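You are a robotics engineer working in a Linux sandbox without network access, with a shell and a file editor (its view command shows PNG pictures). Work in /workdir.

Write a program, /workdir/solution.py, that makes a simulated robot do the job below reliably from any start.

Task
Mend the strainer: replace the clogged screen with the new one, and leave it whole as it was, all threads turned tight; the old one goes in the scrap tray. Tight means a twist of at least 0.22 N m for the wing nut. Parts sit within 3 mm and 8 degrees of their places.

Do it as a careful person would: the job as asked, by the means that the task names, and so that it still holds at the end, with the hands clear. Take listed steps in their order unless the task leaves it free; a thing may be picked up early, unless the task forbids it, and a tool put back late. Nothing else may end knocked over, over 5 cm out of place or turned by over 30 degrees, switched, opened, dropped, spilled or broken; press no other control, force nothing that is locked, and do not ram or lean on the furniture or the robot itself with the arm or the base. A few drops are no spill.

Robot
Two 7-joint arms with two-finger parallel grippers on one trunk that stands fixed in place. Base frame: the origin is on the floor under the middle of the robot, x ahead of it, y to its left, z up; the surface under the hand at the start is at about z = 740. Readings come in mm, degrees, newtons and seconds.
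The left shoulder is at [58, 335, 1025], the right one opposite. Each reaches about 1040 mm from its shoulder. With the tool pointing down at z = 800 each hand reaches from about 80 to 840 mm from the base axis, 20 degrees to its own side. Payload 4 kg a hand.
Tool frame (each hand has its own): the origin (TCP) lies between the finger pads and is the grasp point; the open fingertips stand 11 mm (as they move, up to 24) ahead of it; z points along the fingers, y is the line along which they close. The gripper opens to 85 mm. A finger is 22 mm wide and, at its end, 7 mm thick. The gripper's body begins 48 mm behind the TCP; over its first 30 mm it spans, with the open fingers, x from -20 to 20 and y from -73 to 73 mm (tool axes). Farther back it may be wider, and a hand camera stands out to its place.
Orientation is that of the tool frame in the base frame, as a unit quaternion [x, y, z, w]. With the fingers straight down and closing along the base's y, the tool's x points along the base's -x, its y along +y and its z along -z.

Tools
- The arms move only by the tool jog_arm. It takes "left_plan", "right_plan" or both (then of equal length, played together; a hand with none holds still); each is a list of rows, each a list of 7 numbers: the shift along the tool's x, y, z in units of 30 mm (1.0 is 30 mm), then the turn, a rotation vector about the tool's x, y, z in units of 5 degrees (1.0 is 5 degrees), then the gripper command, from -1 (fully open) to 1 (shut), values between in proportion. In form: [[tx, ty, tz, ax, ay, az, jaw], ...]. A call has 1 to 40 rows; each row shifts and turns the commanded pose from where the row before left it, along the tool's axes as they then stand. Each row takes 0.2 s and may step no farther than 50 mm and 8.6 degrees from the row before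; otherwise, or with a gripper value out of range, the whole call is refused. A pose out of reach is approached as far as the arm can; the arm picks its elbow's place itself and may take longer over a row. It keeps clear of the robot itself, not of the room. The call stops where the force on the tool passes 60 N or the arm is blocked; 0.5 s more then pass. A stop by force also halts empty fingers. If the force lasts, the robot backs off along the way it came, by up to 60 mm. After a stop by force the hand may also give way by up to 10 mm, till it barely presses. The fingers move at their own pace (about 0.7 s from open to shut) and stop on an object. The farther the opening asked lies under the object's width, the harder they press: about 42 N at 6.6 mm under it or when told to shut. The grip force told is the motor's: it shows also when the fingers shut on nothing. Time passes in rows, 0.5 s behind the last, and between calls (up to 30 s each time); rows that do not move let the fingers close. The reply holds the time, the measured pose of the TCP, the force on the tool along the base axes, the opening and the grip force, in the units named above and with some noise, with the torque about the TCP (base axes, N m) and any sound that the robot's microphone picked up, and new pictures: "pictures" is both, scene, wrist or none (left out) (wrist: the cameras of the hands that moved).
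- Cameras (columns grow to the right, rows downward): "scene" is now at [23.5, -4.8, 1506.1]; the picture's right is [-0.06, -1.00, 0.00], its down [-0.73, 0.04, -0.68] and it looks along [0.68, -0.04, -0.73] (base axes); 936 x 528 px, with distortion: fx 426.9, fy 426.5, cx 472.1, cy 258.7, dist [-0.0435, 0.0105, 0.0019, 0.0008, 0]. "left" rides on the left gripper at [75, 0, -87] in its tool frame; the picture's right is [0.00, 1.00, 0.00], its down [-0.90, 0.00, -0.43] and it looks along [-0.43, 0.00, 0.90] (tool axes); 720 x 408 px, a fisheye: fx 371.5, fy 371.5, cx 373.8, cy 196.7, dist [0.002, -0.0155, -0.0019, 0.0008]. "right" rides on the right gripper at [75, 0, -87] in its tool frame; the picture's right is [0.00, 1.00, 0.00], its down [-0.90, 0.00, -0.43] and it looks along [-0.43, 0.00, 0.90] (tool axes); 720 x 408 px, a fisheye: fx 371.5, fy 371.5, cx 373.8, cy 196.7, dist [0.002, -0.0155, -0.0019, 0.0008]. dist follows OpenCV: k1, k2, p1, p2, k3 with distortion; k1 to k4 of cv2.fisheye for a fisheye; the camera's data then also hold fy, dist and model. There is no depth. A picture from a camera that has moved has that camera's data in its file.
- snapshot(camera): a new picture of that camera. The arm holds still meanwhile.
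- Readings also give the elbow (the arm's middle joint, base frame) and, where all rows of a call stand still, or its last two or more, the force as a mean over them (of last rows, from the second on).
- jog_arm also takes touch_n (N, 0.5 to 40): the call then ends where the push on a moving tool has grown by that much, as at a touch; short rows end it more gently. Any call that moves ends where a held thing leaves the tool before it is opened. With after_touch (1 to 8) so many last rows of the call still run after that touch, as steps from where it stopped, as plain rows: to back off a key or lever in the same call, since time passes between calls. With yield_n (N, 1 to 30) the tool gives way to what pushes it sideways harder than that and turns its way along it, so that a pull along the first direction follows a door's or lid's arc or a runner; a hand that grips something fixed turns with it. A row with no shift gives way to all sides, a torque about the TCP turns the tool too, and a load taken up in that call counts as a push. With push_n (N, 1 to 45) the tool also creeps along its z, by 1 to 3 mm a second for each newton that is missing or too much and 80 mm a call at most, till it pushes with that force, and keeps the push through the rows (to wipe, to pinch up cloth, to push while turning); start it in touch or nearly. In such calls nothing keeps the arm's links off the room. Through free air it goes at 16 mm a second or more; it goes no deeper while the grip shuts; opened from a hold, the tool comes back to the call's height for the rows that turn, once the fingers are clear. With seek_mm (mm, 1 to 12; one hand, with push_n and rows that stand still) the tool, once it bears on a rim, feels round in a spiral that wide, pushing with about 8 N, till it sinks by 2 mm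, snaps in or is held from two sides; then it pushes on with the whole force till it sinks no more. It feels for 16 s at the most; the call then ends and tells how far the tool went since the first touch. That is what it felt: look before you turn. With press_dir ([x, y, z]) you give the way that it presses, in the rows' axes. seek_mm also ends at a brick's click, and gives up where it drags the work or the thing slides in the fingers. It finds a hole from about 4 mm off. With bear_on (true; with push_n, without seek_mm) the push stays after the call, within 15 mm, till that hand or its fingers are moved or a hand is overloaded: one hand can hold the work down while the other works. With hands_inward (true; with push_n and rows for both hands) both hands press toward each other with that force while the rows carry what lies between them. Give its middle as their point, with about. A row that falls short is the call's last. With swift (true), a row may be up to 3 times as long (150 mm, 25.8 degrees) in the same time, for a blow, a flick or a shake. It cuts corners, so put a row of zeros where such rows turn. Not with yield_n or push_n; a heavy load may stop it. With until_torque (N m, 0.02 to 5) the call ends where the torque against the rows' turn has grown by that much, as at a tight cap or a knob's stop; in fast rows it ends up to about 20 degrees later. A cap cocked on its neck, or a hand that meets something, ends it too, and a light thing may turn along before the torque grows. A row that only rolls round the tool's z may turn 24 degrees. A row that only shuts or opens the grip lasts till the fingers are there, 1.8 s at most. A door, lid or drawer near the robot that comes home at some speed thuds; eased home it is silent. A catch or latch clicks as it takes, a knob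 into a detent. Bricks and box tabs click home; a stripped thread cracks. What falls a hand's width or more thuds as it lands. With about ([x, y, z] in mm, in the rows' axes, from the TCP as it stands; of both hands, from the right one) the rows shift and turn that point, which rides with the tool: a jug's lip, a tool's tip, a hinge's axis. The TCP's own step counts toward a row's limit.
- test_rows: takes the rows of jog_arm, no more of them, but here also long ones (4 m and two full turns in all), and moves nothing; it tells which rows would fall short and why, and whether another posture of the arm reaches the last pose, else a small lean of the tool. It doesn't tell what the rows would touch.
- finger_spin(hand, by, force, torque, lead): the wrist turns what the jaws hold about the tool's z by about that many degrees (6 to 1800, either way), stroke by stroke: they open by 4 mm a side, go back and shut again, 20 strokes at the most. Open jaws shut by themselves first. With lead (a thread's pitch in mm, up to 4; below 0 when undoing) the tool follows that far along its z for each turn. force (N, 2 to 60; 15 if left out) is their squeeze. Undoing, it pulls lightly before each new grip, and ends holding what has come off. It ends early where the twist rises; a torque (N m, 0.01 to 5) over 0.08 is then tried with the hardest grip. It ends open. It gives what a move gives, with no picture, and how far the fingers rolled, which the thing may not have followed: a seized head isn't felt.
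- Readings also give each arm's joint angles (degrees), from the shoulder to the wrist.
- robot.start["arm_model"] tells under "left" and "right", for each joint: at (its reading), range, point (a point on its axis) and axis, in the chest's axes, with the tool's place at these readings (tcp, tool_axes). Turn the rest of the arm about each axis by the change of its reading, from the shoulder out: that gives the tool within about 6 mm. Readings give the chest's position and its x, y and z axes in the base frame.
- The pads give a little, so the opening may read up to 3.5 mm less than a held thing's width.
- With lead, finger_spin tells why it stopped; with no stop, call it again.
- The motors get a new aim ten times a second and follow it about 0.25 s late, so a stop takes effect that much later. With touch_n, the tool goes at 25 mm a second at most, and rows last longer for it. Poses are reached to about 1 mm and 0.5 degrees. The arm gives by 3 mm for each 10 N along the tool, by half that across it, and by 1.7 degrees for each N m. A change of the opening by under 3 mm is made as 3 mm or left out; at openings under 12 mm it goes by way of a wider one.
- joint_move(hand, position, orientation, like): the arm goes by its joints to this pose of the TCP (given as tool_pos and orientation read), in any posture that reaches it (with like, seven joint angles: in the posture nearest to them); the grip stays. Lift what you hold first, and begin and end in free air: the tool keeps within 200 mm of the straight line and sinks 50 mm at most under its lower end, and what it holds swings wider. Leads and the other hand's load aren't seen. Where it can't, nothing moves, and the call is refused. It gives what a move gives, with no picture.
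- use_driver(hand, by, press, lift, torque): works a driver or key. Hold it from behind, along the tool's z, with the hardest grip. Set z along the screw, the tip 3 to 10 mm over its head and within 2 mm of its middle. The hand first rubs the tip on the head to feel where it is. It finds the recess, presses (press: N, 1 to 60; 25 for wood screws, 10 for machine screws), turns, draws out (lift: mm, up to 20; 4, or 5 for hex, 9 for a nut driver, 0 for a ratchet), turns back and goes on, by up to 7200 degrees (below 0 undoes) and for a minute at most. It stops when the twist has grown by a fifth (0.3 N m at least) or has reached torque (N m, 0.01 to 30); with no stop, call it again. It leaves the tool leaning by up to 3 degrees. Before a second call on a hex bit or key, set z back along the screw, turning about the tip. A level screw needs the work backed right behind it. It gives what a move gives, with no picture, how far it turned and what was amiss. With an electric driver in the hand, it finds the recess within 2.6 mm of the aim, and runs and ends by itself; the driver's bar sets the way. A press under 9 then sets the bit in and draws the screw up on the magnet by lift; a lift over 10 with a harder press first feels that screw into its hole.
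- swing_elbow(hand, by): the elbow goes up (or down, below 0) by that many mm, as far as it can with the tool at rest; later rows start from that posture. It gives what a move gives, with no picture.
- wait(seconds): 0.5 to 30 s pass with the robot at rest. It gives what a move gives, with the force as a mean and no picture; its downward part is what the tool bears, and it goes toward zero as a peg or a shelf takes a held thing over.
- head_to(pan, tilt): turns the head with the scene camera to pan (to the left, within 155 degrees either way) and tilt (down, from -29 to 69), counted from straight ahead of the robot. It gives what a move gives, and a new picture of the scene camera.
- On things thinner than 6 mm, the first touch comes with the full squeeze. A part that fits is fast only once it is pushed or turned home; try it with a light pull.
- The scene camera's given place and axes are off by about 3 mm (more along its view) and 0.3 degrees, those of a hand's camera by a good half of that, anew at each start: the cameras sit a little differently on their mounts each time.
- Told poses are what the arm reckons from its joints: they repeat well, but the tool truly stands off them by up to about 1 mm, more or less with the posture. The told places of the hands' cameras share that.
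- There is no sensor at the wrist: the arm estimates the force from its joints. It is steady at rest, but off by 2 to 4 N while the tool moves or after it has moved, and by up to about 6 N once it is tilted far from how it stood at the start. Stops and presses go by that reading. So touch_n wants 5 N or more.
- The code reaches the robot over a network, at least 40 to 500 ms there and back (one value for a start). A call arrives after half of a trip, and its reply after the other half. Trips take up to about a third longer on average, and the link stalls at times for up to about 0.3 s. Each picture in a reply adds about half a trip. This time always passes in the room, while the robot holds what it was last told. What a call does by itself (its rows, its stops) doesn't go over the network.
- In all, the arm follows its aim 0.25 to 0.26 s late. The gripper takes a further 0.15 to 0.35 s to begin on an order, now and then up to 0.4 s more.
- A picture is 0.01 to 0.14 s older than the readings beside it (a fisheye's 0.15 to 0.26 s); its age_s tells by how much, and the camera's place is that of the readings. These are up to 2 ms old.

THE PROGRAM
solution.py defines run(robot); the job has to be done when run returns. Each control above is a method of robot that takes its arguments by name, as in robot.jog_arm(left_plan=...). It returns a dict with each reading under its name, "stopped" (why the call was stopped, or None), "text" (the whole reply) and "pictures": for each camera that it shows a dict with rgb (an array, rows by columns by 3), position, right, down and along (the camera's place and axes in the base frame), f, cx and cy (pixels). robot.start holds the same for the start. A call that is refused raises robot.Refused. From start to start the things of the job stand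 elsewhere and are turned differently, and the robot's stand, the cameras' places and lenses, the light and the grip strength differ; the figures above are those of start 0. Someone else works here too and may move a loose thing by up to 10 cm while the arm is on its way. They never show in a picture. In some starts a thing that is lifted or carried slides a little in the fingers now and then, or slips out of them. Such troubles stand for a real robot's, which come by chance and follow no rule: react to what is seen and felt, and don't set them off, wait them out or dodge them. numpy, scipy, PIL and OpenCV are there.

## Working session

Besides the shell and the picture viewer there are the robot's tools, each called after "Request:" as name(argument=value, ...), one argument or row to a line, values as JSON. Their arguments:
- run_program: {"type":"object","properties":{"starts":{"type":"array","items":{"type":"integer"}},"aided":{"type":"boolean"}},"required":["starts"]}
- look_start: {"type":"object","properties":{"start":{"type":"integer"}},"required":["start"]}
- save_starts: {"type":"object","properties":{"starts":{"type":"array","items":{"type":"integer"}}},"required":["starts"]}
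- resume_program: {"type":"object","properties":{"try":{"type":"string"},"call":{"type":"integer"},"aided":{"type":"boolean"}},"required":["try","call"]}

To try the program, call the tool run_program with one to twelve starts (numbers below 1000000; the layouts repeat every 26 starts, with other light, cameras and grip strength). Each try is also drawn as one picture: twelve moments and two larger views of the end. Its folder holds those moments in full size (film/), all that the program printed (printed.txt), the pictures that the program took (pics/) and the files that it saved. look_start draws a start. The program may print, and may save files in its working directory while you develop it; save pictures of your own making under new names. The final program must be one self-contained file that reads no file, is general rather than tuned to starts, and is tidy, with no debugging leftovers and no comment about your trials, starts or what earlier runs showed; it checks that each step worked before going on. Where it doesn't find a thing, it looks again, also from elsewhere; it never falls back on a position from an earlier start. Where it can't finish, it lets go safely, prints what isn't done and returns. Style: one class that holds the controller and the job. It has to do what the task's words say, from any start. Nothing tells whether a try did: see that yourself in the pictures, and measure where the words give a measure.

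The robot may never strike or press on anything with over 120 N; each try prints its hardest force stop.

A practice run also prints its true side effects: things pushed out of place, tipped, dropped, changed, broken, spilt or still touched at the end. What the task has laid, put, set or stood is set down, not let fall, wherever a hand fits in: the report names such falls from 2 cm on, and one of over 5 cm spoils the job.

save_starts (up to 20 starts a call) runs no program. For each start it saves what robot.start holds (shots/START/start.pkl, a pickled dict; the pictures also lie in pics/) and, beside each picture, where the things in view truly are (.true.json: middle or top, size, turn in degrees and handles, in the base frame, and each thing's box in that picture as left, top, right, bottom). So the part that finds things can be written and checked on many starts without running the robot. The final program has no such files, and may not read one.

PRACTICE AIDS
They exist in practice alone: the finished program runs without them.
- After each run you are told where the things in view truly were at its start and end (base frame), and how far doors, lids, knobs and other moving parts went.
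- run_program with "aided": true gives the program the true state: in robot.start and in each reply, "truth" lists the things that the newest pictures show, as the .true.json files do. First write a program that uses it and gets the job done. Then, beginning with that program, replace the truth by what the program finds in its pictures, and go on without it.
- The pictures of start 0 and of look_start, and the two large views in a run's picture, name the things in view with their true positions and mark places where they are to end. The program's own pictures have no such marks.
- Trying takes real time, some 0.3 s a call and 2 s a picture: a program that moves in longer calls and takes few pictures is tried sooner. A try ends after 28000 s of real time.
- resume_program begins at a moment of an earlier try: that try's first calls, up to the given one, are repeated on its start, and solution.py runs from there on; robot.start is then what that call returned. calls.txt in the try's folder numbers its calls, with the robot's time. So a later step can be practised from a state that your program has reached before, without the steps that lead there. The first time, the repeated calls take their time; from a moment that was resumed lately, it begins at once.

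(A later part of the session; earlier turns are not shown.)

```bash
cd /workdir && sed -n 1,480p dev/job.py
```

```text
# The hand. A pose is x, y, z of the TCP, then yaw (never wrapped), pitch and roll in degrees.

DOWN = np.diag([-1.0, 1.0, -1.0])
SIDES = {"left": 1, "right": -1}
YAW_RANGE = {"left": (-15, 315), "right": (-315, 15)}
PITCH_RANGE = (-60, 40)
WING_YAW = {"left": 90.0, "right": -270.0}
FULLY_OPEN = 85.0
HALF_FINGER = 11.0
FOLDED_ARM = 245.0
WRIST_BEND = 116.0

Grip = namedtuple("Grip", "height depth open shut width lead hover touch")
Load = namedtuple("Load", "name grip part")
Arm = namedtuple("Arm", "shoulder upper fore hand")

GRIPS = {
    "nut": Grip(height=7.0, depth=5.0, open=54, shut=0, width=18.5, lead=16, hover=24, touch=5),
    "ring": Grip(height=5.5, depth=3.7, open=56, shut=37, width=37, lead=16, hover=36, touch=5),
    "new screen": Grip(height=62.0, depth=14.0, open=60, shut=0, width=38.5, lead=22, hover=42, touch=5),
    "housing": Grip(height=98.0, depth=20.0, open=85, shut=0, width=53.5, lead=94, hover=114, touch=8),
}
GRIPS["old screen"] = GRIPS["new screen"]

# Grips on a part that has fallen or is hard to get at, each with its angles to the part's x axis.
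REGRIPS = {
    "nut": [(GRIPS["nut"]._replace(height=16.8, open=62, width=43.5), (90,)),
            (GRIPS["nut"]._replace(height=8.0, width=21.5), (-20, 0, 20))],
    "ring": [(GRIPS["ring"]._replace(height=4.5, depth=8.0), (90,))],
    "new screen": [(GRIPS["new screen"]._replace(height=55.0), (90,))],
    "housing": [(GRIPS["housing"]._replace(height=50.0, depth=14.0, width=47.5, lead=20), (90,)),
                (GRIPS["housing"], (0,))],
}
REGRIPS["old screen"] = REGRIPS["new screen"]

# The job

NUTS = ("left nut", "right nut")
SEAT_HEIGHT = {"nut": 162.0, "ring": 127.0, "new screen": 52.0, "old screen": 52.0, "housing": 52.0}
BASE = [block((-58, 58), (-44, 44), (0, 15)), block((-84, 84), (-16, 16), (0, 52)), drum(30, 0, 52), drum(12, 0, 68),
        *(drum(6, 0, 182, x) for x in STUDS)]
TRAY_FLOOR = 4.0
TRAY = [block((-75, 75), (-55, 55), (0, TRAY_FLOOR)),
        *(block((way * 72, way * 75), (-55, 55), (0, 35)) for way in (1, -1)),
        *(block((-75, 75), (way * 52, way * 55), (0, 35)) for way in (1, -1))]
THREAD_PITCH = 1.25
THREAD_LENGTH = 8.0
WING_LAG = 15.0
TIGHT_TORQUE = 0.5
CARRY_HEIGHT = TABLE + 120
WORK_AREA = ((330, 830), (-520, 520))
VIEWPOINTS = [None, (-110, 0), (-60, 170), (-60, -170), (-260, 150), (-260, -150), (-20, 60), (-20, -60)]
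FOUND = 0.5
SURE = 0.12
NUDGES = [(0, 0), (0, 0), (1.5, 0), (-1.5, 0), (0, 1.5), (0, -1.5)]
ATTEMPTS = 8
MAX_SHIFTS = 5
MAX_STROKES = 24
BARRED = 1000.0
CELL = 2.0
MAP_ORIGIN = np.array([0.0, -900.0])


def kind_of(name):
    return "nut" if name.endswith("nut") else name


def orientation(pose):
    """The tool's axes at a pose (or poses)."""
    yaw, pitch, roll = np.moveaxis(np.asarray(pose, float)[..., 3:], -1, 0)
    return turn(yaw[..., None] * UP) @ turn(np.stack([roll, -pitch, 0 * yaw], -1)) @ DOWN


def swing(source, target):
    """The least rotation that takes one direction to another."""
    return Rotation.align_vectors([target], [source])[0]


def as_pose(position, axes, near):
    """The pose with these axes whose yaw is nearest to the given one."""
    lean = swing(-UP, axes[:, 2])
    yaw = nearest(heading(-lean.inv().apply(axes[:, 0])), near, 360)
    roll, pitch, _ = turn(-yaw * UP) @ lean.as_rotvec(degrees=True)
    return np.r_[position, yaw, -pitch, roll]


def nearest(angle, near, period):
    """The angle, give or take whole periods, that is nearest to another."""
    return near + (angle - near + period / 2) % period - period / 2


def yaws_of(hand, angle, period):
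    """The yaws within a hand's range that lie whole periods from an angle."""
    low, high = YAW_RANGE[hand]
    return np.arange(nearest(angle, low + period / 2, period), high, period)


def raised(pose, by):
    return pose + np.r_[0, 0, by, 0, 0, 0]


def at_least(pose, height):
    return raised(pose, max(0.0, height - pose[2]))


def in_tool(pose, part):
    """A part's place in the tool's frame."""
    axes = orientation(pose)
    return Sighting(axes.T @ (part.foot - pose[:3]), axes.T @ part.axes, part.score)


def carrying(held, foot, angles):
    """The pose with these angles that puts a held part's foot at a point."""
    return np.r_[foot - orientation(np.r_[foot, angles]) @ held.foot, angles]


def fingertip(opening):
    """How far the fingertips stand ahead of the TCP."""
    return float(np.interp(opening, [0, 19, 39, 54, 70, 85], [24.0, 24.4, 22.7, 20.1, 16.3, 11.1]))


def grip_pose(grip, foot, yaw, tilt):
    """The pose at which the pads meet an upright part at its gripping height."""
    pose = np.r_[foot + grip.height * UP, yaw, tilt]
    pose[:3] -= (fingertip(grip.width) - grip.depth) * orientation(pose)[:, 2]
    return pose


def regrip_pose(kind, grip, part, yaw, pitch):
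    """The pose at which the pads meet a part in any position; where it lies low, with their lower corners."""
    pose = np.r_[part.foot + grip.height * part.axes[:, 2], yaw, pitch, 0]
    room = pose[2] - np.vstack(solids_of(kind, part))[:, 2].min() - 1.5
    sine, cosine = abs(np.sin(np.radians(pitch))), np.cos(np.radians(pitch))
    inside = min(HALF_FINGER, room / 2 / max(sine, 1e-3))
    depth = min(grip.depth, (room - inside * sine) / cosine)
    pose[:3] -= orientation(pose) @ (np.sign(pitch) * (HALF_FINGER - inside), 0, fingertip(grip.width) - depth)
    return pose


def hover(grip, pose):
    """The pose over a grip from which the hand looks at the part, and to which it carries it."""
    return at_least(raised(pose, grip.hover), CARRY_HEIGHT + fingertip(0) + grip.height - grip.depth)


def hand_points(opening):
    """Points on the outside of the fingers, the gripper's body, the camera and the wrist, in the tool's frame."""
    tip, half = fingertip(opening), opening / 2
    fingers = [block((-wide, 0, wide), side * (half + np.linspace(0, out, 4)), [tip - back])
               for side in (1, -1) for back, wide, out in ((0, 11, 7), (15, 11, 13), (30, 17, 24), (42, 19, 33))]
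    body = [block(np.linspace(-20, 20, 5), np.linspace(-1, 1, 15) * (half + 35), [-48]), circle(34, -78), circle(48, -78)]
    camera = block(np.linspace(45, 100, 7), np.linspace(-54, 54, 12), [-72])
    wrist = [circle(50, z, count=16) for z in range(-100, -330, -25)]
    return np.vstack(fingers + body + [camera] + wrist)


def pad_strokes():
    """Strokes round the grey side faces of the fully open pads, in the tool's frame."""
    corners = np.array([[[11, y - 2.55, -25.6], [11, y + 2.55, -25.6], [11, y + 2.55, 8.6], [11, y - 2.55, 8.6]]
                        for y in (46.82, -46.82)])
    sides = (np.roll(corners, -1, 1) - corners)[:, :, None, None]
    marks = np.linspace(0.2, 0.8, 8)[:, None, None] + np.array([-0.01, 0.01])[:, None]
    return (corners[:, :, None, None] + sides * marks).reshape(-1, 2, 3)


def cells(points):
    """Where points lie in a map of the table, as column and row."""
    return np.rint((points[..., :2] - MAP_ORIGIN) / CELL).astype(np.int32)


def map_values(table_map, points):
    where = np.clip(cells(points), 0, np.array(table_map.shape[::-1]) - 1)
    return table_map[where[..., 1], where[..., 0]]


def lowest(heights, points, poses):
    """The least TCP height at which points of the tool's frame clear a height map, for each pose."""
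    offsets = points @ orientation(poses).transpose(0, 2, 1)
    return (map_values(heights, offsets + poses[:, None, :3]) - offsets[..., 2]).max(1)


class StrainerMender:
    """Drives the robot and mends the strainer. A check that fails raises RuntimeError."""

    def __init__(self, robot):
        self.robot = robot
        self.state = dict(robot.start)
        self.aim, self.opening, self.mount, self.arms = {}, {}, {}, {}
        for hand in SIDES:
            self.aim[hand] = self.measured(hand, self.yaw_by_wrist(hand))
            self.opening[hand] = FULLY_OPEN
            pic, axes = robot.start["pictures"][hand], orientation(self.aim[hand])
            self.mount[hand] = (axes.T @ (pic["position"] - self.aim[hand][:3]),
                                np.array([pic["right"], pic["down"], pic["along"]]) @ axes)
            model = robot.start["arm_model"][hand]
            joints = np.array(model["point"])
            links = np.linalg.norm(np.diff(np.vstack([joints[1::2], model["tcp"]]), axis=0), axis=1)
            self.arms[hand] = Arm(np.r_[joints[0, :2], joints[1, 2]] + robot.start["chest position"], *links)
        self.hand = "left"
        self.held = None
        self.parts, self.seats, self.nut_hands = {}, {}, {}
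        self.base = None
        self.scene_bias = np.zeros(3)

    # Moving the hand in use

    def measured(self, hand=None, near=None):
        hand = hand or self.hand
        axes = Rotation.from_quat(self.state[f"{hand}_orientation"]).as_matrix()
        return as_pose(self.state[f"{hand}_tool_pos"], axes, self.aim[hand][3] if near is None else near)

    def yaw_by_wrist(self, hand):
        """The yaw as the joints tell it, well enough to count whole turns."""
        return SIDES[hand] * (150 - self.state[f"{hand}_joint angles"][6])

    def width(self):
        return self.state[f"{self.hand}_grip_width"]

    def jaw(self):
        return 1 - 2 * self.opening[self.hand] / FULLY_OPEN

    def still(self):
        return [[0, 0, 0, 0, 0, 0, self.jaw()]]

    def rows_to(self, goal, step=40.0):
        """Rows from the present aim to a pose, which becomes the aim."""
        start, self.aim[self.hand] = self.aim[self.hand], goal
        way = goal - start
        count = int(np.ceil(max(np.linalg.norm(way[:3]) / step, (abs(way[3]) + np.linalg.norm(way[4:])) / 8, 1)))
        axes = orientation(np.linspace(start, goal, count + 1))
        return [[*(a.T @ way[:3] / count / 30), *(Rotation.from_matrix(a.T @ b).as_rotvec(degrees=True) / 5), self.jaw()]
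                for a, b in zip(axes, axes[1:])]

    def rows_rolling(self, yaw, step=22.5):
        """Rows that roll the tool about its own axis till it has this yaw."""
        start = self.aim[self.hand]
        by = yaw - start[3]
        self.aim[self.hand] = np.r_[start[:3], yaw, turn(-by * UP)[:2, :2] @ start[4:]]
        count = int(np.ceil(abs(by) / step))
        return [[0, 0, 0, 0, 0, -by / count / 5, self.jaw()] for _ in range(count)]

    def rows_gripping(self, opening):
        self.opening[self.hand] = opening
        return self.still()

    def jog(self, rows, **guard):
        """Plays rows, and tells whether the guard (touch_n or until_torque) ended them."""
        for first in range(0, len(rows), 40):
            plan = [[float(value) for value in row] for row in rows[first:first + 40]]
            reply = self.robot.jog_arm(**{f"{self.hand}_plan": plan}, **guard)
            self.state.update(reply)
            if reply["stopped"] or "out of reach" in reply["text"]:
                self.aim[self.hand] = self.measured(near=self.yaw_by_wrist(self.hand))
                reason = reply["stopped"] or "a pose was out of reach"
                if guard and "asked" in reason:
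                    return True
                raise RuntimeError(reason)
        return False

    def settle(self, goal, step=40.0, **guard):
        """Goes to a pose in free air and corrects till the readings agree with it."""
        for _ in range(4):
            miss = self.measured() - goal
            off = np.repeat([np.hypot(*miss[:2]) > 0.6, abs(miss[2]) > 1.0, np.abs(miss[3:]).max() > 0.7], [2, 1, 3])
            if not off.any():
                break
            if np.array_equal(self.aim[self.hand], goal):
                self.aim[self.hand] = goal + 0.6 * miss * off
            if self.jog(self.rows_to(goal, step) + self.still(), **guard):
                return True
        return False

    def reach_left(self, hand, poses):
        """About how many mm each pose lies within what the elbow and the wrist allow."""
        arm = self.arms[hand]
        tool = orientation(poses)[..., 2]
        line = poses[..., :3] - arm.hand * tool - arm.shoulder
        span = np.linalg.norm(line, axis=-1, keepdims=True)
        line /= span
        over = UP - line * line[..., 2:]
        cosine = np.clip((arm.fore ** 2 + span ** 2 - arm.upper ** 2) / (2 * arm.fore * span), -1, 1)
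        forearm = cosine * line - np.sqrt(1 - cosine ** 2) * over / np.linalg.norm(over, axis=-1, keepdims=True)
        bend = np.degrees(np.arccos(np.clip((forearm * tool).sum(-1), -1, 1)))
        return np.min([arm.upper + arm.fore - span[..., 0], span[..., 0] - FOLDED_ARM, 5 * (WRIST_BEND - bend)], axis=0)

    def height_map(self, margin, without=()):
        """How high the known things stand over each cell of the table, widened by a margin."""
        things = [(BASE, self.base)] if self.base else []
        things += [(TRAY if name == "tray" else SHAPES[kind_of(name)].solids, part)
                   for name, part in self.parts.items() if name not in without]
        solids = [part.foot + solid @ part.axes.T for own, part in things for solid in own]
        heights = np.full((900, 600), TABLE, np.float32)
        for solid in sorted(solids, key=lambda solid: solid[:, 2].max()):
            cv2.fillConvexPoly(heights, cv2.convexHull(cells(solid)), float(solid[:, 2].max()))
        size = 2 * int(margin / CELL) + 1
        return cv2.dilate(heights, cv2.getStructuringElement(cv2.MORPH_ELLIPSE, (size, size)))

    def travel(self, goal):
        """Goes to a pose by the lowest way in reach that keeps the hand and its load clear of everything."""
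        start = self.aim[self.hand] = self.measured()
        points = hand_points(self.opening[self.hand])
        if self.held:
            points = np.vstack([points] + solids_of(kind_of(self.held.name), self.held.part))
        heights = np.maximum(self.height_map(10, [self.held.name] if self.held else []) + 8, CARRY_HEIGHT)
        detours = [[[], [np.r_[min(pose[0], 520), pose[1:]]], [np.r_[np.clip(pose[0], 420, 520), pose[1:4], 0, 0]]]
                   for pose in (start, goal)]
        routes = []
        for first, second in itertools.product(*detours):
            stops, route = first + second, [start]
            for begin, end in zip([start] + stops, stops + [goal]):
                height = lowest(heights, points, np.linspace(begin, end, 60)).max()
                route += [at_least(begin, height), at_least(end, height)]
            route.append(goal)
            spare = self.reach_left(self.hand, np.linspace(route[:-1], route[1:], 20).reshape(-1, 6)).min()
            routes.append((100 * max(0, 3 - spare) + 15 * len(stops) + max(pose[2] for pose in route[1:]), route))
        rows = []
        for pose in min(routes, key=lambda entry: entry[0])[1][1:]:
            if np.abs(pose - self.aim[self.hand]).max() > 0.01:
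                rows += self.rows_to(pose, 25.0 if self.held else 40.0) + self.still()
        self.jog(rows)

    def park(self):
        goal = np.r_[300, 430 * SIDES[self.hand], 1080, self.aim[self.hand][3], 0, 0]
        if np.abs(self.measured() - goal).max() > 8:
            self.travel(goal)

    def use(self, hand):
        if hand != self.hand:
            self.park()
            self.hand = hand

    def use_nearer(self, point):
        self.use("left" if point[1] > 0 else "right")

    # Seeing

    def look(self):
        """A picture from the hand in use, placed by the tool's readings and the calibrated mount."""
        pic = dict(self.robot.snapshot(camera=self.hand)["pictures"][self.hand])
        pose = self.measured()
        place, axes = self.mount[self.hand]
        pic["position"] = pose[:3] + orientation(pose) @ place
        pic["right"], pic["down"], pic["along"] = axes @ orientation(pose).T
        return pic

    def overview(self):
        pic = dict(self.robot.snapshot(camera="scene")["pictures"]["scene"])
        pic["position"] = pic["position"] + self.scene_bias
        return pic

    def calibrate(self):
        """Finds where the hand's camera really sits from how it sees the pads."""
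        self.jog(self.rows_gripping(FULLY_OPEN))
        for x, y, pitch in ((400, 300, -15), (380, 200, -20), (450, 350, 0)):
            self.travel(np.r_[x, y * SIDES[self.hand], 1000, 0, pitch, 0])
            pic, pose = self.look(), self.measured()

            def match(grid):
                strokes = pose[:3] + (pad_strokes() - 0.6 * grid[:, None, None]) @ orientation(pose).T
                return edge_match(pic, slopes(pic, "bright"), strokes, 1)

            steps, score = climb(match, (9, 8, 11), 9)
            if score > 0.6:
                place, axes = self.mount[self.hand]
                self.mount[self.hand] = (place + 0.6 * steps, axes)
                return
        raise RuntimeError(f"the {self.hand} camera could not be calibrated")

    def views(self, around, first=0):
        """Pictures of the table, one after another: from the head and from the hands at several places."""
        for offset in VIEWPOINTS[first:] + VIEWPOINTS[:first]:
            if offset is None:
                self.park()
                yield self.overview()
            else:
                x, y = np.clip(around[:2] + offset, (300, -420), (620, 420))
                self.use_nearer((x, y))
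                self.travel(np.r_[x, y, 1040, 0, 10 if x > 540 else 0, 0])
                yield self.look()

    def without_lookalikes(self, pic, kind):
        """The picture with the other known yellow things painted out, if a yellow thing is sought."""
        for name, part in self.parts.items():
            if SHAPES[kind].tint == SHAPES[kind_of(name)].tint == "yellow":
                corners = np.vstack(solids_of(kind_of(name), part))
                pic = blanked(pic, (corners[:, None] + block(*[(-8, 8)] * 3)).reshape(-1, 3))
        return pic

    def sight(self, pic, name, reach, margin=0.0, spin=12):
        """Fits a part near where it is thought to be, and notes what is found."""
        part, kind = self.parts[name], kind_of(name)
        seen = fit(pic, kind, part, level(reach, max(reach / 10, 1)) + spins(spin * shows_spin(kind, part), 4, UP))
        if seen.score < SHAPES[kind].likely + margin:
            return None
        self.parts[name] = seen
        return seen

    def sight_seated(self, pic, name):
        """Sees how high a part is over its seat and how it is turned, and notes what is found."""
        seat, kind = self.seats[name], kind_of(name)
        half = min(GRIPS[kind].lead, 48) / 2
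        ways = shifts(half + 2, 1, UP) + shifts(1, 1, pic["right"]) + spins({"nut": 90, "housing": 6}.get(kind, 0), 6, UP)
        seen = fit(pic, kind, seat._replace(foot=seat.foot + half * UP), ways)
        if seen.score < SHAPES[kind].likely:
            return None
        self.parts[name] = seen
        return seen

    def find_tray(self):
        self.parts.pop("tray", None)
        for pic in self.views(np.mean(WORK_AREA, 1)):
            for seen in scan(self.without_lookalikes(pic, "tray"), "tray", rests_of("tray", [0]), WORK_AREA)[:1]:
                if seen.score > FOUND:
                    self.parts["tray"] = seen
                    return
        raise RuntimeError("the tray was not found")

    def find_strainer(self):
        """Finds two nuts a stud spacing apart, then measures each from near."""
        rests = [rest._replace(foot=rest.foot + SEAT_HEIGHT["nut"] * UP) for rest in rests_of("nut", [0])]
        for pic in self.views(np.mean(WORK_AREA, 1)):
            nuts = scan(self.without_lookalikes(pic, "nut"), "nut", rests, WORK_AREA)
            pairs = [(first, second) for first, second in itertools.combinations(nuts, 2)
                     if abs(np.linalg.norm(first.foot - second.foot) - 2 * STUD_OFFSET) < 7 and second.score > 0.45]
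            if pairs:
                left, right = sorted(max(pairs, key=lambda pair: pair[1].score), key=lambda nut: -nut.foot[1])
                known = dict(self.parts)
                self.note_strainer(left, right)
                if self.measure_nut("right nut") and self.measure_nut("left nut"):
                    self.note_strainer(self.parts["left nut"], self.parts["right nut"])
                    if pic["model"] != "fisheye":
                        self.scene_bias = np.r_[(self.base.foot - (left.foot + right.foot) / 2)[:2], 0]
                    return
                self.parts = known
        raise RuntimeError("the strainer was not found")

    def note_strainer(self, left, right):
        foot = np.r_[(left.foot + right.foot)[:2] / 2, TABLE]
        self.base = Sighting(foot, turn(heading(left.foot - right.foot) * UP), 1.0)
        self.seats = {name: self.base._replace(foot=foot + SEAT_HEIGHT[name] * UP)
                      for name in ("housing", "ring", "old screen", "new screen")}
        self.seats.update({"left nut": left, "right nut": right})
        self.parts.update({name: seat for name, seat in self.seats.items() if name != "new screen"})

    def measure_nut(self, name):
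        """Looks at a seated nut from well above it, then from just above it."""
        for above, reach, spin in ((75, 30, 24), (38, 5, 12)):
            self.use_nearer(self.parts[name].foot)
            self.nut_hands[name] = self.hand
            self.jog(self.rows_gripping(GRIPS["nut"].open))
            pose = grip_pose(GRIPS["nut"], self.parts[name].foot + above * UP, WING_YAW[self.hand], (0, 0))
            self.travel(self.leaned(pose, pose[2] + 10))
            if not self.sight(self.look(), name, reach, SURE, spin):
                return False
        return True

    def leaned(self, pose, height):
        """An upright pose, leaned just enough for the arm to reach that height over it."""
        outward = turn(-pose[3] * UP)[:2, :2] @ (pose[:2] - self.arms[self.hand].shoulder[:2])
        for lean in np.arange(0, 40, 0.2):
            tilt = lean * outward / np.linalg.norm(outward)
            if self.reach_left(self.hand, np.r_[pose[:2], height, pose[3], tilt]) > 5:
                break
        return np.r_[pose[:4], tilt]

    def look_closely(self, point, distance):
        """A picture of a point from about so far, from a side where nothing hides it."""
        self.use_nearer(point)
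        self.jog(self.rows_gripping(FULLY_OPEN))
        heights = self.height_map(10)
        views = []
        for yaw, pitch in itertools.product(yaws_of(self.hand, 0, 45), (-30, -15, 0, 15, 30, 45)):
            pose = np.r_[point, yaw, pitch, 0]
            pose[:3] -= distance * orientation(pose)[:, 2]
            rise = lowest(np.maximum(heights + 8, CARRY_HEIGHT - 40), hand_points(FULLY_OPEN), pose[None])[0] - pose[2]
            pose = raised(pose, max(0.0, rise))
            ray = np.linspace(point, pose[:3] + orientation(pose) @ self.mount[self.hand][0], 30)[3:]
            hidden = (map_values(heights, ray) > ray[:, 2]).any()
            barred = self.reach_left(self.hand, raised(pose, 30)) < 10
```

```bash
cd /workdir && sed -n 480,941p dev/job.py
```

```text
            barred = self.reach_left(self.hand, raised(pose, 30)) < 10
            views.append((BARRED * barred + 200 * hidden + 2 * max(0.0, rise) + 0.2 * abs(yaw) + abs(pitch - 15), pose))
        self.travel(min(views, key=lambda view: view[0])[1])
        return self.look()

    def loose_parts(self, pic, kind, area):
        """What looks like a part on the table and is no other known thing, the likeliest first."""
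        heights = self.height_map(4)
        found = scan(self.without_lookalikes(pic, kind), kind, rests_of(kind, SHAPES[kind].tilts), area, loose=True)
        return [seen for seen in found if map_values(heights, middle_of(kind, seen)) < TABLE + 20]

    def examine(self, name, rough):
        """Looks at a place from near, and notes how the part stands or lies there, if it does."""
        kind = kind_of(name)
        self.parts.pop(name, None)
        middle, size = middle_of(kind, rough), SHAPES[kind].height
        pic = self.look_closely(middle, 125 + 0.5 * size)
        for seen in self.loose_parts(pic, kind, middle[:2, None] + np.array([-1, 1]) * (60 if size > 20 else 30))[:1]:
            seen = loosen(pic, kind, seen)
            if seen.score > FOUND:
                self.parts[name] = seen
                return True
        return False

    def back_on_seat(self, name):
        """Looks whether a part that was lost near its seat is on it."""
        kind, seat = kind_of(name), self.seats[name]
        self.jog(self.rows_gripping(GRIPS[kind].open))
        pose = grip_pose(GRIPS[kind], seat.foot + 45 * UP, WING_YAW[self.hand], (0, 0))
        self.parts[name] = seat
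        self.travel(self.leaned(pose, pose[2] + 40))
        del self.parts[name]
        return self.sight_seated(self.look(), name)

    def search(self, name, first=0):
        """Finds a part anew, on its seat or anywhere on the table."""
        kind = kind_of(name)
        last = self.parts.pop(name, None)
        if last and last.foot[2] > TABLE + 40 and np.linalg.norm((last.foot - self.seats[name].foot)[:2]) < 100:
            if self.back_on_seat(name):
                return
        for pic in self.views(last.foot if last else np.mean(WORK_AREA, 1), first):
            tried = []
            for rough in self.loose_parts(pic, kind, TABLE_AREA):
                middle = middle_of(kind, rough)
                if rough.score > 0.4 and len(tried) < 2 and all(np.linalg.norm(middle - other) > 50 for other in tried):
                    if self.examine(name, rough):
                        return
                    tried.append(middle)
        raise RuntimeError(f"the {name} was not found")

    def on_strainer(self, name):
        return self.parts[name].foot[2] > TABLE + 40 and self.stands(name)

    def stands(self, name):
        return tilt_of(self.parts[name]) < 8

    def in_tray(self, name):
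        tray, part = self.parts["tray"], self.parts[name]
        corners = (np.vstack(solids_of(kind_of(name), part)) - tray.foot) @ tray.axes
        return corners[:, 2].min() < 12 and (np.abs(corners[:, :2]) < (78, 58)).all()

    def rise_over_seat(self, name):
        return self.parts[name].foot[2] - self.seats[name].foot[2]

    # Choosing grips and places

    def free_spot(self, name):
        """A bare place on the near side of the table where a part can wait."""
        kind, source = kind_of(name), self.parts[name]
        taken = (self.height_map(0, [name]) > TABLE).astype(np.uint8)
        room = CELL * cv2.distanceTransform(1 - taken, cv2.DIST_L2, 5)
        spots = block(np.arange(390, 540, 10), self.base.foot[1] + np.arange(-260, 261, 10), [TABLE])
        wanted = max(SHAPES[kind].radius, 0 if self.stands(name) else SHAPES[kind].height / 2) + 85
        cost = 5 * np.maximum(0, wanted - map_values(room, spots)) + np.linalg.norm(spots - source.foot, axis=1)
        return resting(kind, source.axes, *spots[np.argmin(cost), :2])

    def pose_costs(self, hand, grip, poses, maps, slack=1.0):
        """What it costs to have the open fingers at each pose, by the room round them and the arm's reach."""
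        spare = np.minimum(self.reach_left(hand, poses), self.reach_left(hand, np.array([hover(grip, pose) for pose in poses])))
        tight, roomy = (lowest(heights, hand_points(grip.open), poses) > poses[:, 2] + slack for heights in maps)
        return BARRED * tight + 60 * roomy + BARRED * (spare < 5) + np.maximum(0, 30 - spare)

    def choose_grip(self, name, goal):
        """The hand, its pose at an upright part and its yaw at a goal that suit best; None if there are none."""
        kind, grip = kind_of(name), GRIPS[kind_of(name)]
        maps = [self.height_map(margin, [name]) for margin in (4, 14)]
        if kind == "nut":
            hand = self.nut_hands[name]
            self.use(hand)
            ways = [(hand, self.stud_pose(name, WING_YAW[hand] + WING_LAG)[4:])]
        else:
            pitches = {"housing": (-20, -25), "ring": (0, -5, -10)}.get(kind, (0, -10, -20, -30))
            ways = [(hand, (pitch, 0)) for hand in SIDES for pitch in pitches]
        choices = []
        for hand, tilt in ways:
            lag, period = WING_LAG * (kind == "nut"), 15 if SHAPES[kind].round else 180
            begins, ends = (np.array([grip_pose(grip, place.foot, yaw, tilt)
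                                      for yaw in yaws_of(hand, heading(place.axes[:, 0]) + lag, period)])
                            for place in (self.parts[name], goal))
            first, second = (self.pose_costs(hand, grip, poses, maps) for poses in (begins, ends))
            yaws, final_yaws = begins[:, 3:4], ends[:, 3]
            if kind == "nut":
                final_yaws, second = np.array([WING_YAW[hand] + WING_LAG]), 0.0
            cost = (first[:, None] + second + 0.1 * np.abs(yaws - final_yaws) + 0.02 * np.abs(yaws)
                    + 0.5 * abs(tilt[0]) + 5 * (hand != self.hand))
            i, j = np.unravel_index(np.argmin(cost), cost.shape)
            choices.append((cost[i, j], hand, begins[i], final_yaws[j]))
        cost, *choice = min(choices, key=lambda entry: entry[0])
        return choice if cost < BARRED else None

    def regrips(self, name):
        """The ways in which a hand can take a part as it stands or lies, each with its cost."""
        kind, part = kind_of(name), self.parts[name]
        maps = [self.height_map(4), self.height_map(12, [name])]
        for hand, (grip, angles) in itertools.product(SIDES, REGRIPS[kind]):
            period = 180 if shows_spin(kind, part) else 30
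            yaws = np.concatenate([yaws_of(hand, heading(part.axes[:, 0]) + angle, period) for angle in angles])
            poses = np.array([regrip_pose(kind, grip, part, yaw, pitch)
                              for yaw in yaws for pitch in range(PITCH_RANGE[0], PITCH_RANGE[1] + 1, 10)])
            for pose, cost in zip(poses, self.pose_costs(hand, grip, poses, maps)):
                if cost < BARRED:
                    yield cost + 0.5 * abs(pose[4]) + 5 * (hand != self.hand), hand, grip, pose

    def choose_shift(self, name):
        """How to bring a part into the open, turned as near to upright as one grip can turn it."""
        kind, part = kind_of(name), self.parts[name]
        spot = middle_of(kind, self.free_spot(name))
        maps = [self.height_map(margin, [name]) for margin in (4, 14)]
        tilt = tilt_of(part)
        most = min(tilt, PITCH_RANGE[1] - PITCH_RANGE[0]) if tilt < 135 else tilt - 90
        choices = []
        for cost, hand, grip, pose in self.regrips(name):
            held = in_tool(pose, part)
            for change in {0.0, most, -most}:
                angles = [(yaw, pose[4] + change, 0) for yaw in yaws_of(hand, pose[3], 30)]
                goals = [resting(kind, orientation(np.r_[spot, own]) @ held.axes, *spot[:2]) for own in angles]
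                if PITCH_RANGE[0] - 2 <= pose[4] + change <= PITCH_RANGE[1] + 2 and tilt_of(goals[0]) < tilt - abs(change) + 8:
                    ends = np.array([carrying(held, goal.foot, own) for goal, own in zip(goals, angles)])
                    pointing_away = np.array([goal.axes[0, 2] for goal in goals])
                    costs = (cost + self.pose_costs(hand, grip, ends, maps, 8.0) + 0.1 * np.abs(ends[:, 3] - pose[3])
                             + 40 * pointing_away)
                    best = np.argmin(costs)
                    if costs[best] < BARRED - 100:
                        choices.append((costs[best] + 3 * tilt_of(goals[best]), hand, grip, pose, goals[best], angles[best]))
        if not choices:
            raise RuntimeError("no grip reaches it")
        return min(choices, key=lambda entry: entry[0])[1:]

    # Picking and placing

    def take(self, name, grip, pose, margin=0.0):
        """Brings the fingers round a part, looking at it twice on the way, then grips and lifts it."""
        expected = self.parts[name]

        def target():
            part = self.parts[name]
            change = part.axes @ expected.axes.T
            return np.r_[part.foot + change @ (pose[:3] - expected.foot), pose[3] + heading(change[:, 0]), pose[4:]]

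        self.jog(self.rows_gripping(grip.open))
        self.travel(hover(grip, pose))
        if not self.sight(self.look(), name, 5 if self.on_strainer(name) else 20, margin + SURE):
            raise RuntimeError("it is not where it was")
        self.jog(self.rows_to(np.r_[target()[:2], self.aim[self.hand][2], target()[3:]]) + self.still())
        if self.settle(target(), 5, touch_n=8) or not self.sight(self.look(), name, 4, margin):
            raise RuntimeError("the fingers did not get round it")
        self.settle(target())
        self.jog(self.rows_gripping(grip.shut) + self.still())
        self.note_held(name, grip, self.parts[name])
        self.lift()

    def fetch(self, name, goal):
        """Picks a part up by its usual grip, first standing it up in the open if need be, and brings it over a goal."""
        for _ in range(MAX_SHIFTS):
            choice = self.choose_grip(name, goal) if self.stands(name) else None
            if choice:
                hand, pose, final_yaw = choice
                self.use(hand)
                self.take(name, GRIPS[kind_of(name)], pose)
                self.bring(goal, (final_yaw, *pose[4:]))
                return
            if self.on_strainer(name):
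                break
            self.shift(name)
        raise RuntimeError("no grip reaches it")

    def shift(self, name):
        hand, grip, pose, goal, angles = self.choose_shift(name)
        self.use(hand)
        self.take(name, grip, pose, -0.15)
        self.bring(goal, angles)
        self.lay(goal)
        if not self.examine(name, self.parts[name]):
            raise RuntimeError("it is not seen where it was laid")

    def note_held(self, name, grip, part):
        self.held = Load(name, grip, in_tool(self.measured(), part))

    def held_part(self):
        """Where the part in the hand is, by the tool's readings."""
        pose, part = self.measured(), self.held.part
        return Sighting(pose[:3] + orientation(pose) @ part.foot, orientation(pose) @ part.axes, part.score)

    def holding(self):
        return bool(self.held) and abs(self.width() - self.held.grip.width) < 3.5

    def check_held(self):
        if not self.holding():
            raise RuntimeError("it is not in the fingers")

    def lift(self):
        self.check_held()
        self.jog(self.rows_to(raised(self.aim[self.hand], self.held.grip.lead), 5))
        self.check_held()

    def measure_held(self, pic):
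        """Sees how far the part has slid in the fingers."""
        kind, part = kind_of(self.held.name), self.held_part()
        closing = orientation(self.measured())[:, 1]
        seen = fit(pic, kind, part, shifts(10, 1, UP) + shifts(1, 1, closing) + spins(6 * shows_spin(kind, part), 2, UP))
        if seen.score < SHAPES[kind].likely:
            raise RuntimeError("it is not seen in the fingers")
        self.note_held(self.held.name, self.held.grip, seen)

    def placing_pose(self, goal, square=False):
        """The pose that puts the held part on a goal and along its axis; if square, also turned as the goal is."""
        pose, part = self.measured(), self.held_part()
        change = swing(part.axes[:, 2], goal.axes[:, 2]).as_matrix()
        if square:
            change = turn(nearest(heading(goal.axes[:, 0]) - heading(part.axes[:, 0]), 0, 180) * UP) @ change
        return as_pose(goal.foot - change @ (part.foot - pose[:3]), change @ orientation(pose), pose[3])

    def bring(self, goal, angles):
        """Carries the held part to just over a goal."""
        self.travel(hover(self.held.grip, carrying(self.held.part, goal.foot, angles)))
        self.check_held()

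    def lower(self, pose, stages):
        """Lowers the held part by touch, by way of these heights; tells how far over the pose it ended."""
        touch, beyond = self.held.grip.touch, 0.5 if self.held.name == "ring" else 6
        self.jog(self.rows_to(np.r_[pose[:2], self.aim[self.hand][2], pose[3:]]) + self.still())
        if not any(self.settle(raised(pose, above), 5, touch_n=touch) for above in stages):
            self.jog(self.rows_to(raised(pose, -beyond), 2) + self.still(), touch_n=touch)
        return self.measured()[2] - pose[2]

    def release(self, goal):
        """Opens the fingers and draws them back till they are a little higher."""
        (name, grip, _), part, pose = self.held, self.held_part(), self.aim[self.hand]
        axes = swing(part.axes[:, 2], goal.axes[:, 2]).as_matrix() @ part.axes
        self.parts[name] = Sighting(np.r_[part.foot[:2], goal.foot[2]], axes, part.score)
        self.held = None
        tool = orientation(pose)[:, 2]
        self.jog(self.rows_gripping(grip.open) + self.still()
                 + self.rows_to(np.r_[pose[:3] + 30 * tool / tool[2], pose[3:]], 10) + self.still())

    def lay(self, goal):
        """Lowers the held part onto the table or into the tray, and lets go."""
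        pose = self.placing_pose(goal)
        if all(self.lower(pose, [10]) > 14 for _ in range(2)):
            raise RuntimeError("something is in its way")
        self.release(goal)

    def set_down(self, goal):
        """Stands the held part on the table or in the tray, and sees that it stands."""
        name = self.held.name
        self.lay(goal)
        if not self.sight(self.look(), name, 6):
            raise RuntimeError("it is not seen where it was set down")

    def insert(self, goal):
        """Lowers the held part onto its seat, feeling round if it lands high, and sees that it sits."""
        name, lead = self.held.name, self.held.grip.lead
        height = self.aim[self.hand][2]
        for nudge in NUDGES:
            pic = self.look()
            self.measure_held(pic)
            if name == "ring" and self.sight(pic, "new screen", 3):
                goal = goal._replace(foot=np.r_[self.parts["new screen"].foot[:2], goal.foot[2]])
            pose = self.placing_pose(goal, name == "housing") + np.r_[nudge, 0, 0, 0, 0]
            if self.lower(pose, [lead, 48] if lead > 48 else [lead]) < 5:
                break
            self.jog(self.rows_to(at_least(self.aim[self.hand], height), 5) + self.still())
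            self.check_held()
        else:
            raise RuntimeError("it does not go down onto its seat")
        self.release(goal)
        seen = self.sight_seated(self.look(), name)
        if not seen or seen.foot[2] > goal.foot[2] + 3:
            raise RuntimeError("it is not seen on its seat")

    def let_go(self):
        """Leaves the hand empty and clear, setting down what it still holds."""
        if self.held:
            self.parts[self.held.name] = self.held_part()
        for carry in (True, False):
            if self.holding():
                with contextlib.suppress(RuntimeError):
                    if carry:
                        spot = self.free_spot(self.held.name)
                        self.bring(spot, self.aim[self.hand][3:])
                        self.lay(spot)
                    else:
                        part = self.held_part()
                        self.lower(self.placing_pose(resting(kind_of(self.held.name), part.axes, *part.foot[:2])), [10])
        opening = (self.held.grip if self.held else GRIPS["nut"]).open
        self.held = None
        self.jog(self.rows_gripping(max(self.opening[self.hand], opening)))
        if self.aim[self.hand][2] < 950:
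            self.jog(self.rows_to(raised(self.aim[self.hand], 30), 10) + self.still())

    # The wing nuts

    def stud_pose(self, name, yaw, foot=None):
        """The grip on a nut that is on its stud, with the lean that this stud needs."""
        seat = self.seats[name].foot
        tilt = self.leaned(np.r_[seat, yaw, 0, 0], seat[2] + 60)[4:]
        return grip_pose(GRIPS["nut"], seat if foot is None else foot, yaw, tilt)

    def reach_nut(self, name, yaw):
        """Brings the open fingers down round a nut on its stud, and sees it there."""
        self.use(self.nut_hands[name])
        self.jog(self.rows_gripping(GRIPS["nut"].open))
        pose = self.stud_pose(name, yaw, self.parts[name].foot)
        self.travel(at_least(pose, self.seats[name].foot[2] + 58))
        if self.settle(pose, 5, touch_n=8):
            raise RuntimeError("the fingers did not get round it")
        return self.read_nut(name)

    def read_nut(self, name):
        if not self.sight_seated(self.look(), name):
            raise RuntimeError("it is not seen on its stud")
        return self.parts[name]

    def grip_nut(self, name, yaw):
        """Rolls the open fingers to a yaw and centres them on the nut; gives the rows that grip it."""
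        self.jog(self.rows_rolling(yaw))
        self.settle(self.stud_pose(name, yaw, self.parts[name].foot))
        return self.rows_gripping(GRIPS["nut"].shut)

    def unscrew(self, name):
        """Turns a nut up by half turns till a light pull lifts it."""
        home = WING_YAW[self.nut_hands[name]]
        nut = self.reach_nut(name, home + WING_LAG)
        for _ in range(MAX_STROKES):
            wings = nearest(heading(nut.axes[:, 0]), home + 60, 180)
            self.jog(self.grip_nut(name, wings + WING_LAG) + self.rows_rolling(home + 180 + WING_LAG) + self.still())
            before, stroke_end = self.measured(), self.aim[self.hand]
            rise = min(self.rise_over_seat(name) + THREAD_PITCH * (home + 180 - wings) / 360, THREAD_LENGTH)
            self.note_held(name, GRIPS["nut"], Sighting(self.seats[name].foot + rise * UP, turn(home * UP), nut.score))
            self.jog(self.rows_to(raised(stroke_end, 4)) + self.still())
            if self.measured()[2] - before[2] > 1:
                self.lift()
                return
            self.held = None
            self.jog(self.rows_to(stroke_end) + self.still() + self.rows_gripping(GRIPS["nut"].open)
                     + self.rows_rolling(home + WING_LAG) + self.still())
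            nut = self.read_nut(name)
        raise RuntimeError("it does not come off")

    def tighten(self, name):
        """Turns a nut down by half turns till it is seated and its wings push back."""
        home = WING_YAW[self.nut_hands[name]]
        nut = self.reach_nut(name, home - WING_LAG)
        for stroke in range(MAX_STROKES):
            wings = nearest(heading(nut.axes[:, 0]), home + 120, 180)
            rise = self.rise_over_seat(name)
            if stroke > 6 and rise > THREAD_LENGTH - 1:
                self.set_aside(name)
                raise RuntimeError("it does not take the thread")
            self.jog(self.grip_nut(name, wings - WING_LAG) + self.rows_to(raised(self.aim[self.hand], -1.2 * (rise > 2)))
                     + self.rows_rolling(wings - WING_LAG - 8))
            stopped = self.jog(self.rows_rolling(home - WING_LAG, 22.5 if rise > 2.5 else 8), until_torque=TIGHT_TORQUE)
            stop_yaw = self.measured()[3]
            self.jog(self.rows_gripping(GRIPS["nut"].open) + self.rows_rolling(home - WING_LAG) + self.still())
            nut = self.read_nut(name)
            wings_bore = nearest(heading(nut.axes[:, 0]) - stop_yaw, 20, 180) > WING_LAG + 7
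            if stopped and wings_bore and self.rise_over_seat(name) < 2:
                return
        raise RuntimeError("it does not turn tight")

    # The job

    def prepare(self):
        for hand in ("right", "left"):
            self.hand = hand
            self.calibrate()
            self.park()
        self.state.update(self.robot.head_to(pan=3, tilt=52))
        self.find_tray()
        self.find_strainer()
        self.find_tray()
        self.search("new screen")

    def set_aside(self, name):
        if self.on_strainer(name):
            spot = self.free_spot(name)
            if kind_of(name) == "nut":
                self.unscrew(name)
                self.bring(spot, (WING_YAW[self.hand] + WING_LAG, *self.aim[self.hand][4:]))
            else:
                self.fetch(name, spot)
            self.set_down(spot)
        for _ in range(MAX_SHIFTS):
            if not self.stands(name):
                self.shift(name)

    def tray_floor(self):
        return self.parts["tray"]._replace(foot=self.parts["tray"].foot + TRAY_FLOOR * UP)

    def scrap(self, name):
        if "tray" not in self.parts:
            self.find_tray()
        if not self.in_tray(name):
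            self.fetch(name, self.tray_floor())
            if not self.sight(self.look(), "tray", 20, spin=8):
                del self.parts["tray"]
                raise RuntimeError("the tray is not where it was")
            self.set_down(self.tray_floor())

    def install(self, name, rise=0.0):
        if not self.on_strainer(name) or self.rise_over_seat(name) > rise + 3:
            goal = self.seats[name]._replace(foot=self.seats[name].foot + rise * UP)
            self.fetch(name, goal)
            self.insert(goal)

    def fasten(self, name):
        self.install(name, THREAD_LENGTH)
        self.tighten(name)

    def persist(self, action, name):
        """Does a step with a part; after any trouble it lets go, finds the part again and starts over."""
        for attempt in range(ATTEMPTS):
            try:
                if attempt:
                    self.search(name, attempt // 3)
                return action(name)
            except RuntimeError as trouble:
                print(f"Trouble with the {name}: {trouble}.")
                self.let_go()
        raise RuntimeError(f"the {name} could not be handled")

    def steps(self):
        return [*(("set aside", self.set_aside, name) for name in (*NUTS, "housing", "ring")),
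                ("scrap", self.scrap, "old screen"),
                *(("fit", self.install, name) for name in ("new screen", "ring", "housing")),
                *((words, self.fasten, name) for words in ("screw on", "retighten") for name in NUTS)]

    def mend(self):
        steps = self.steps()
        try:
            self.prepare()
            while steps:
                self.persist(*steps[0][1:])
                del steps[0]
        except (RuntimeError, self.robot.Refused) as trouble:
            print(f"Stopped: {trouble}. Not done: {', '.join(f'{words} the {name}' for words, _, name in steps)}.")
        self.park()


def run(robot):
    StrainerMender(robot).mend()
```

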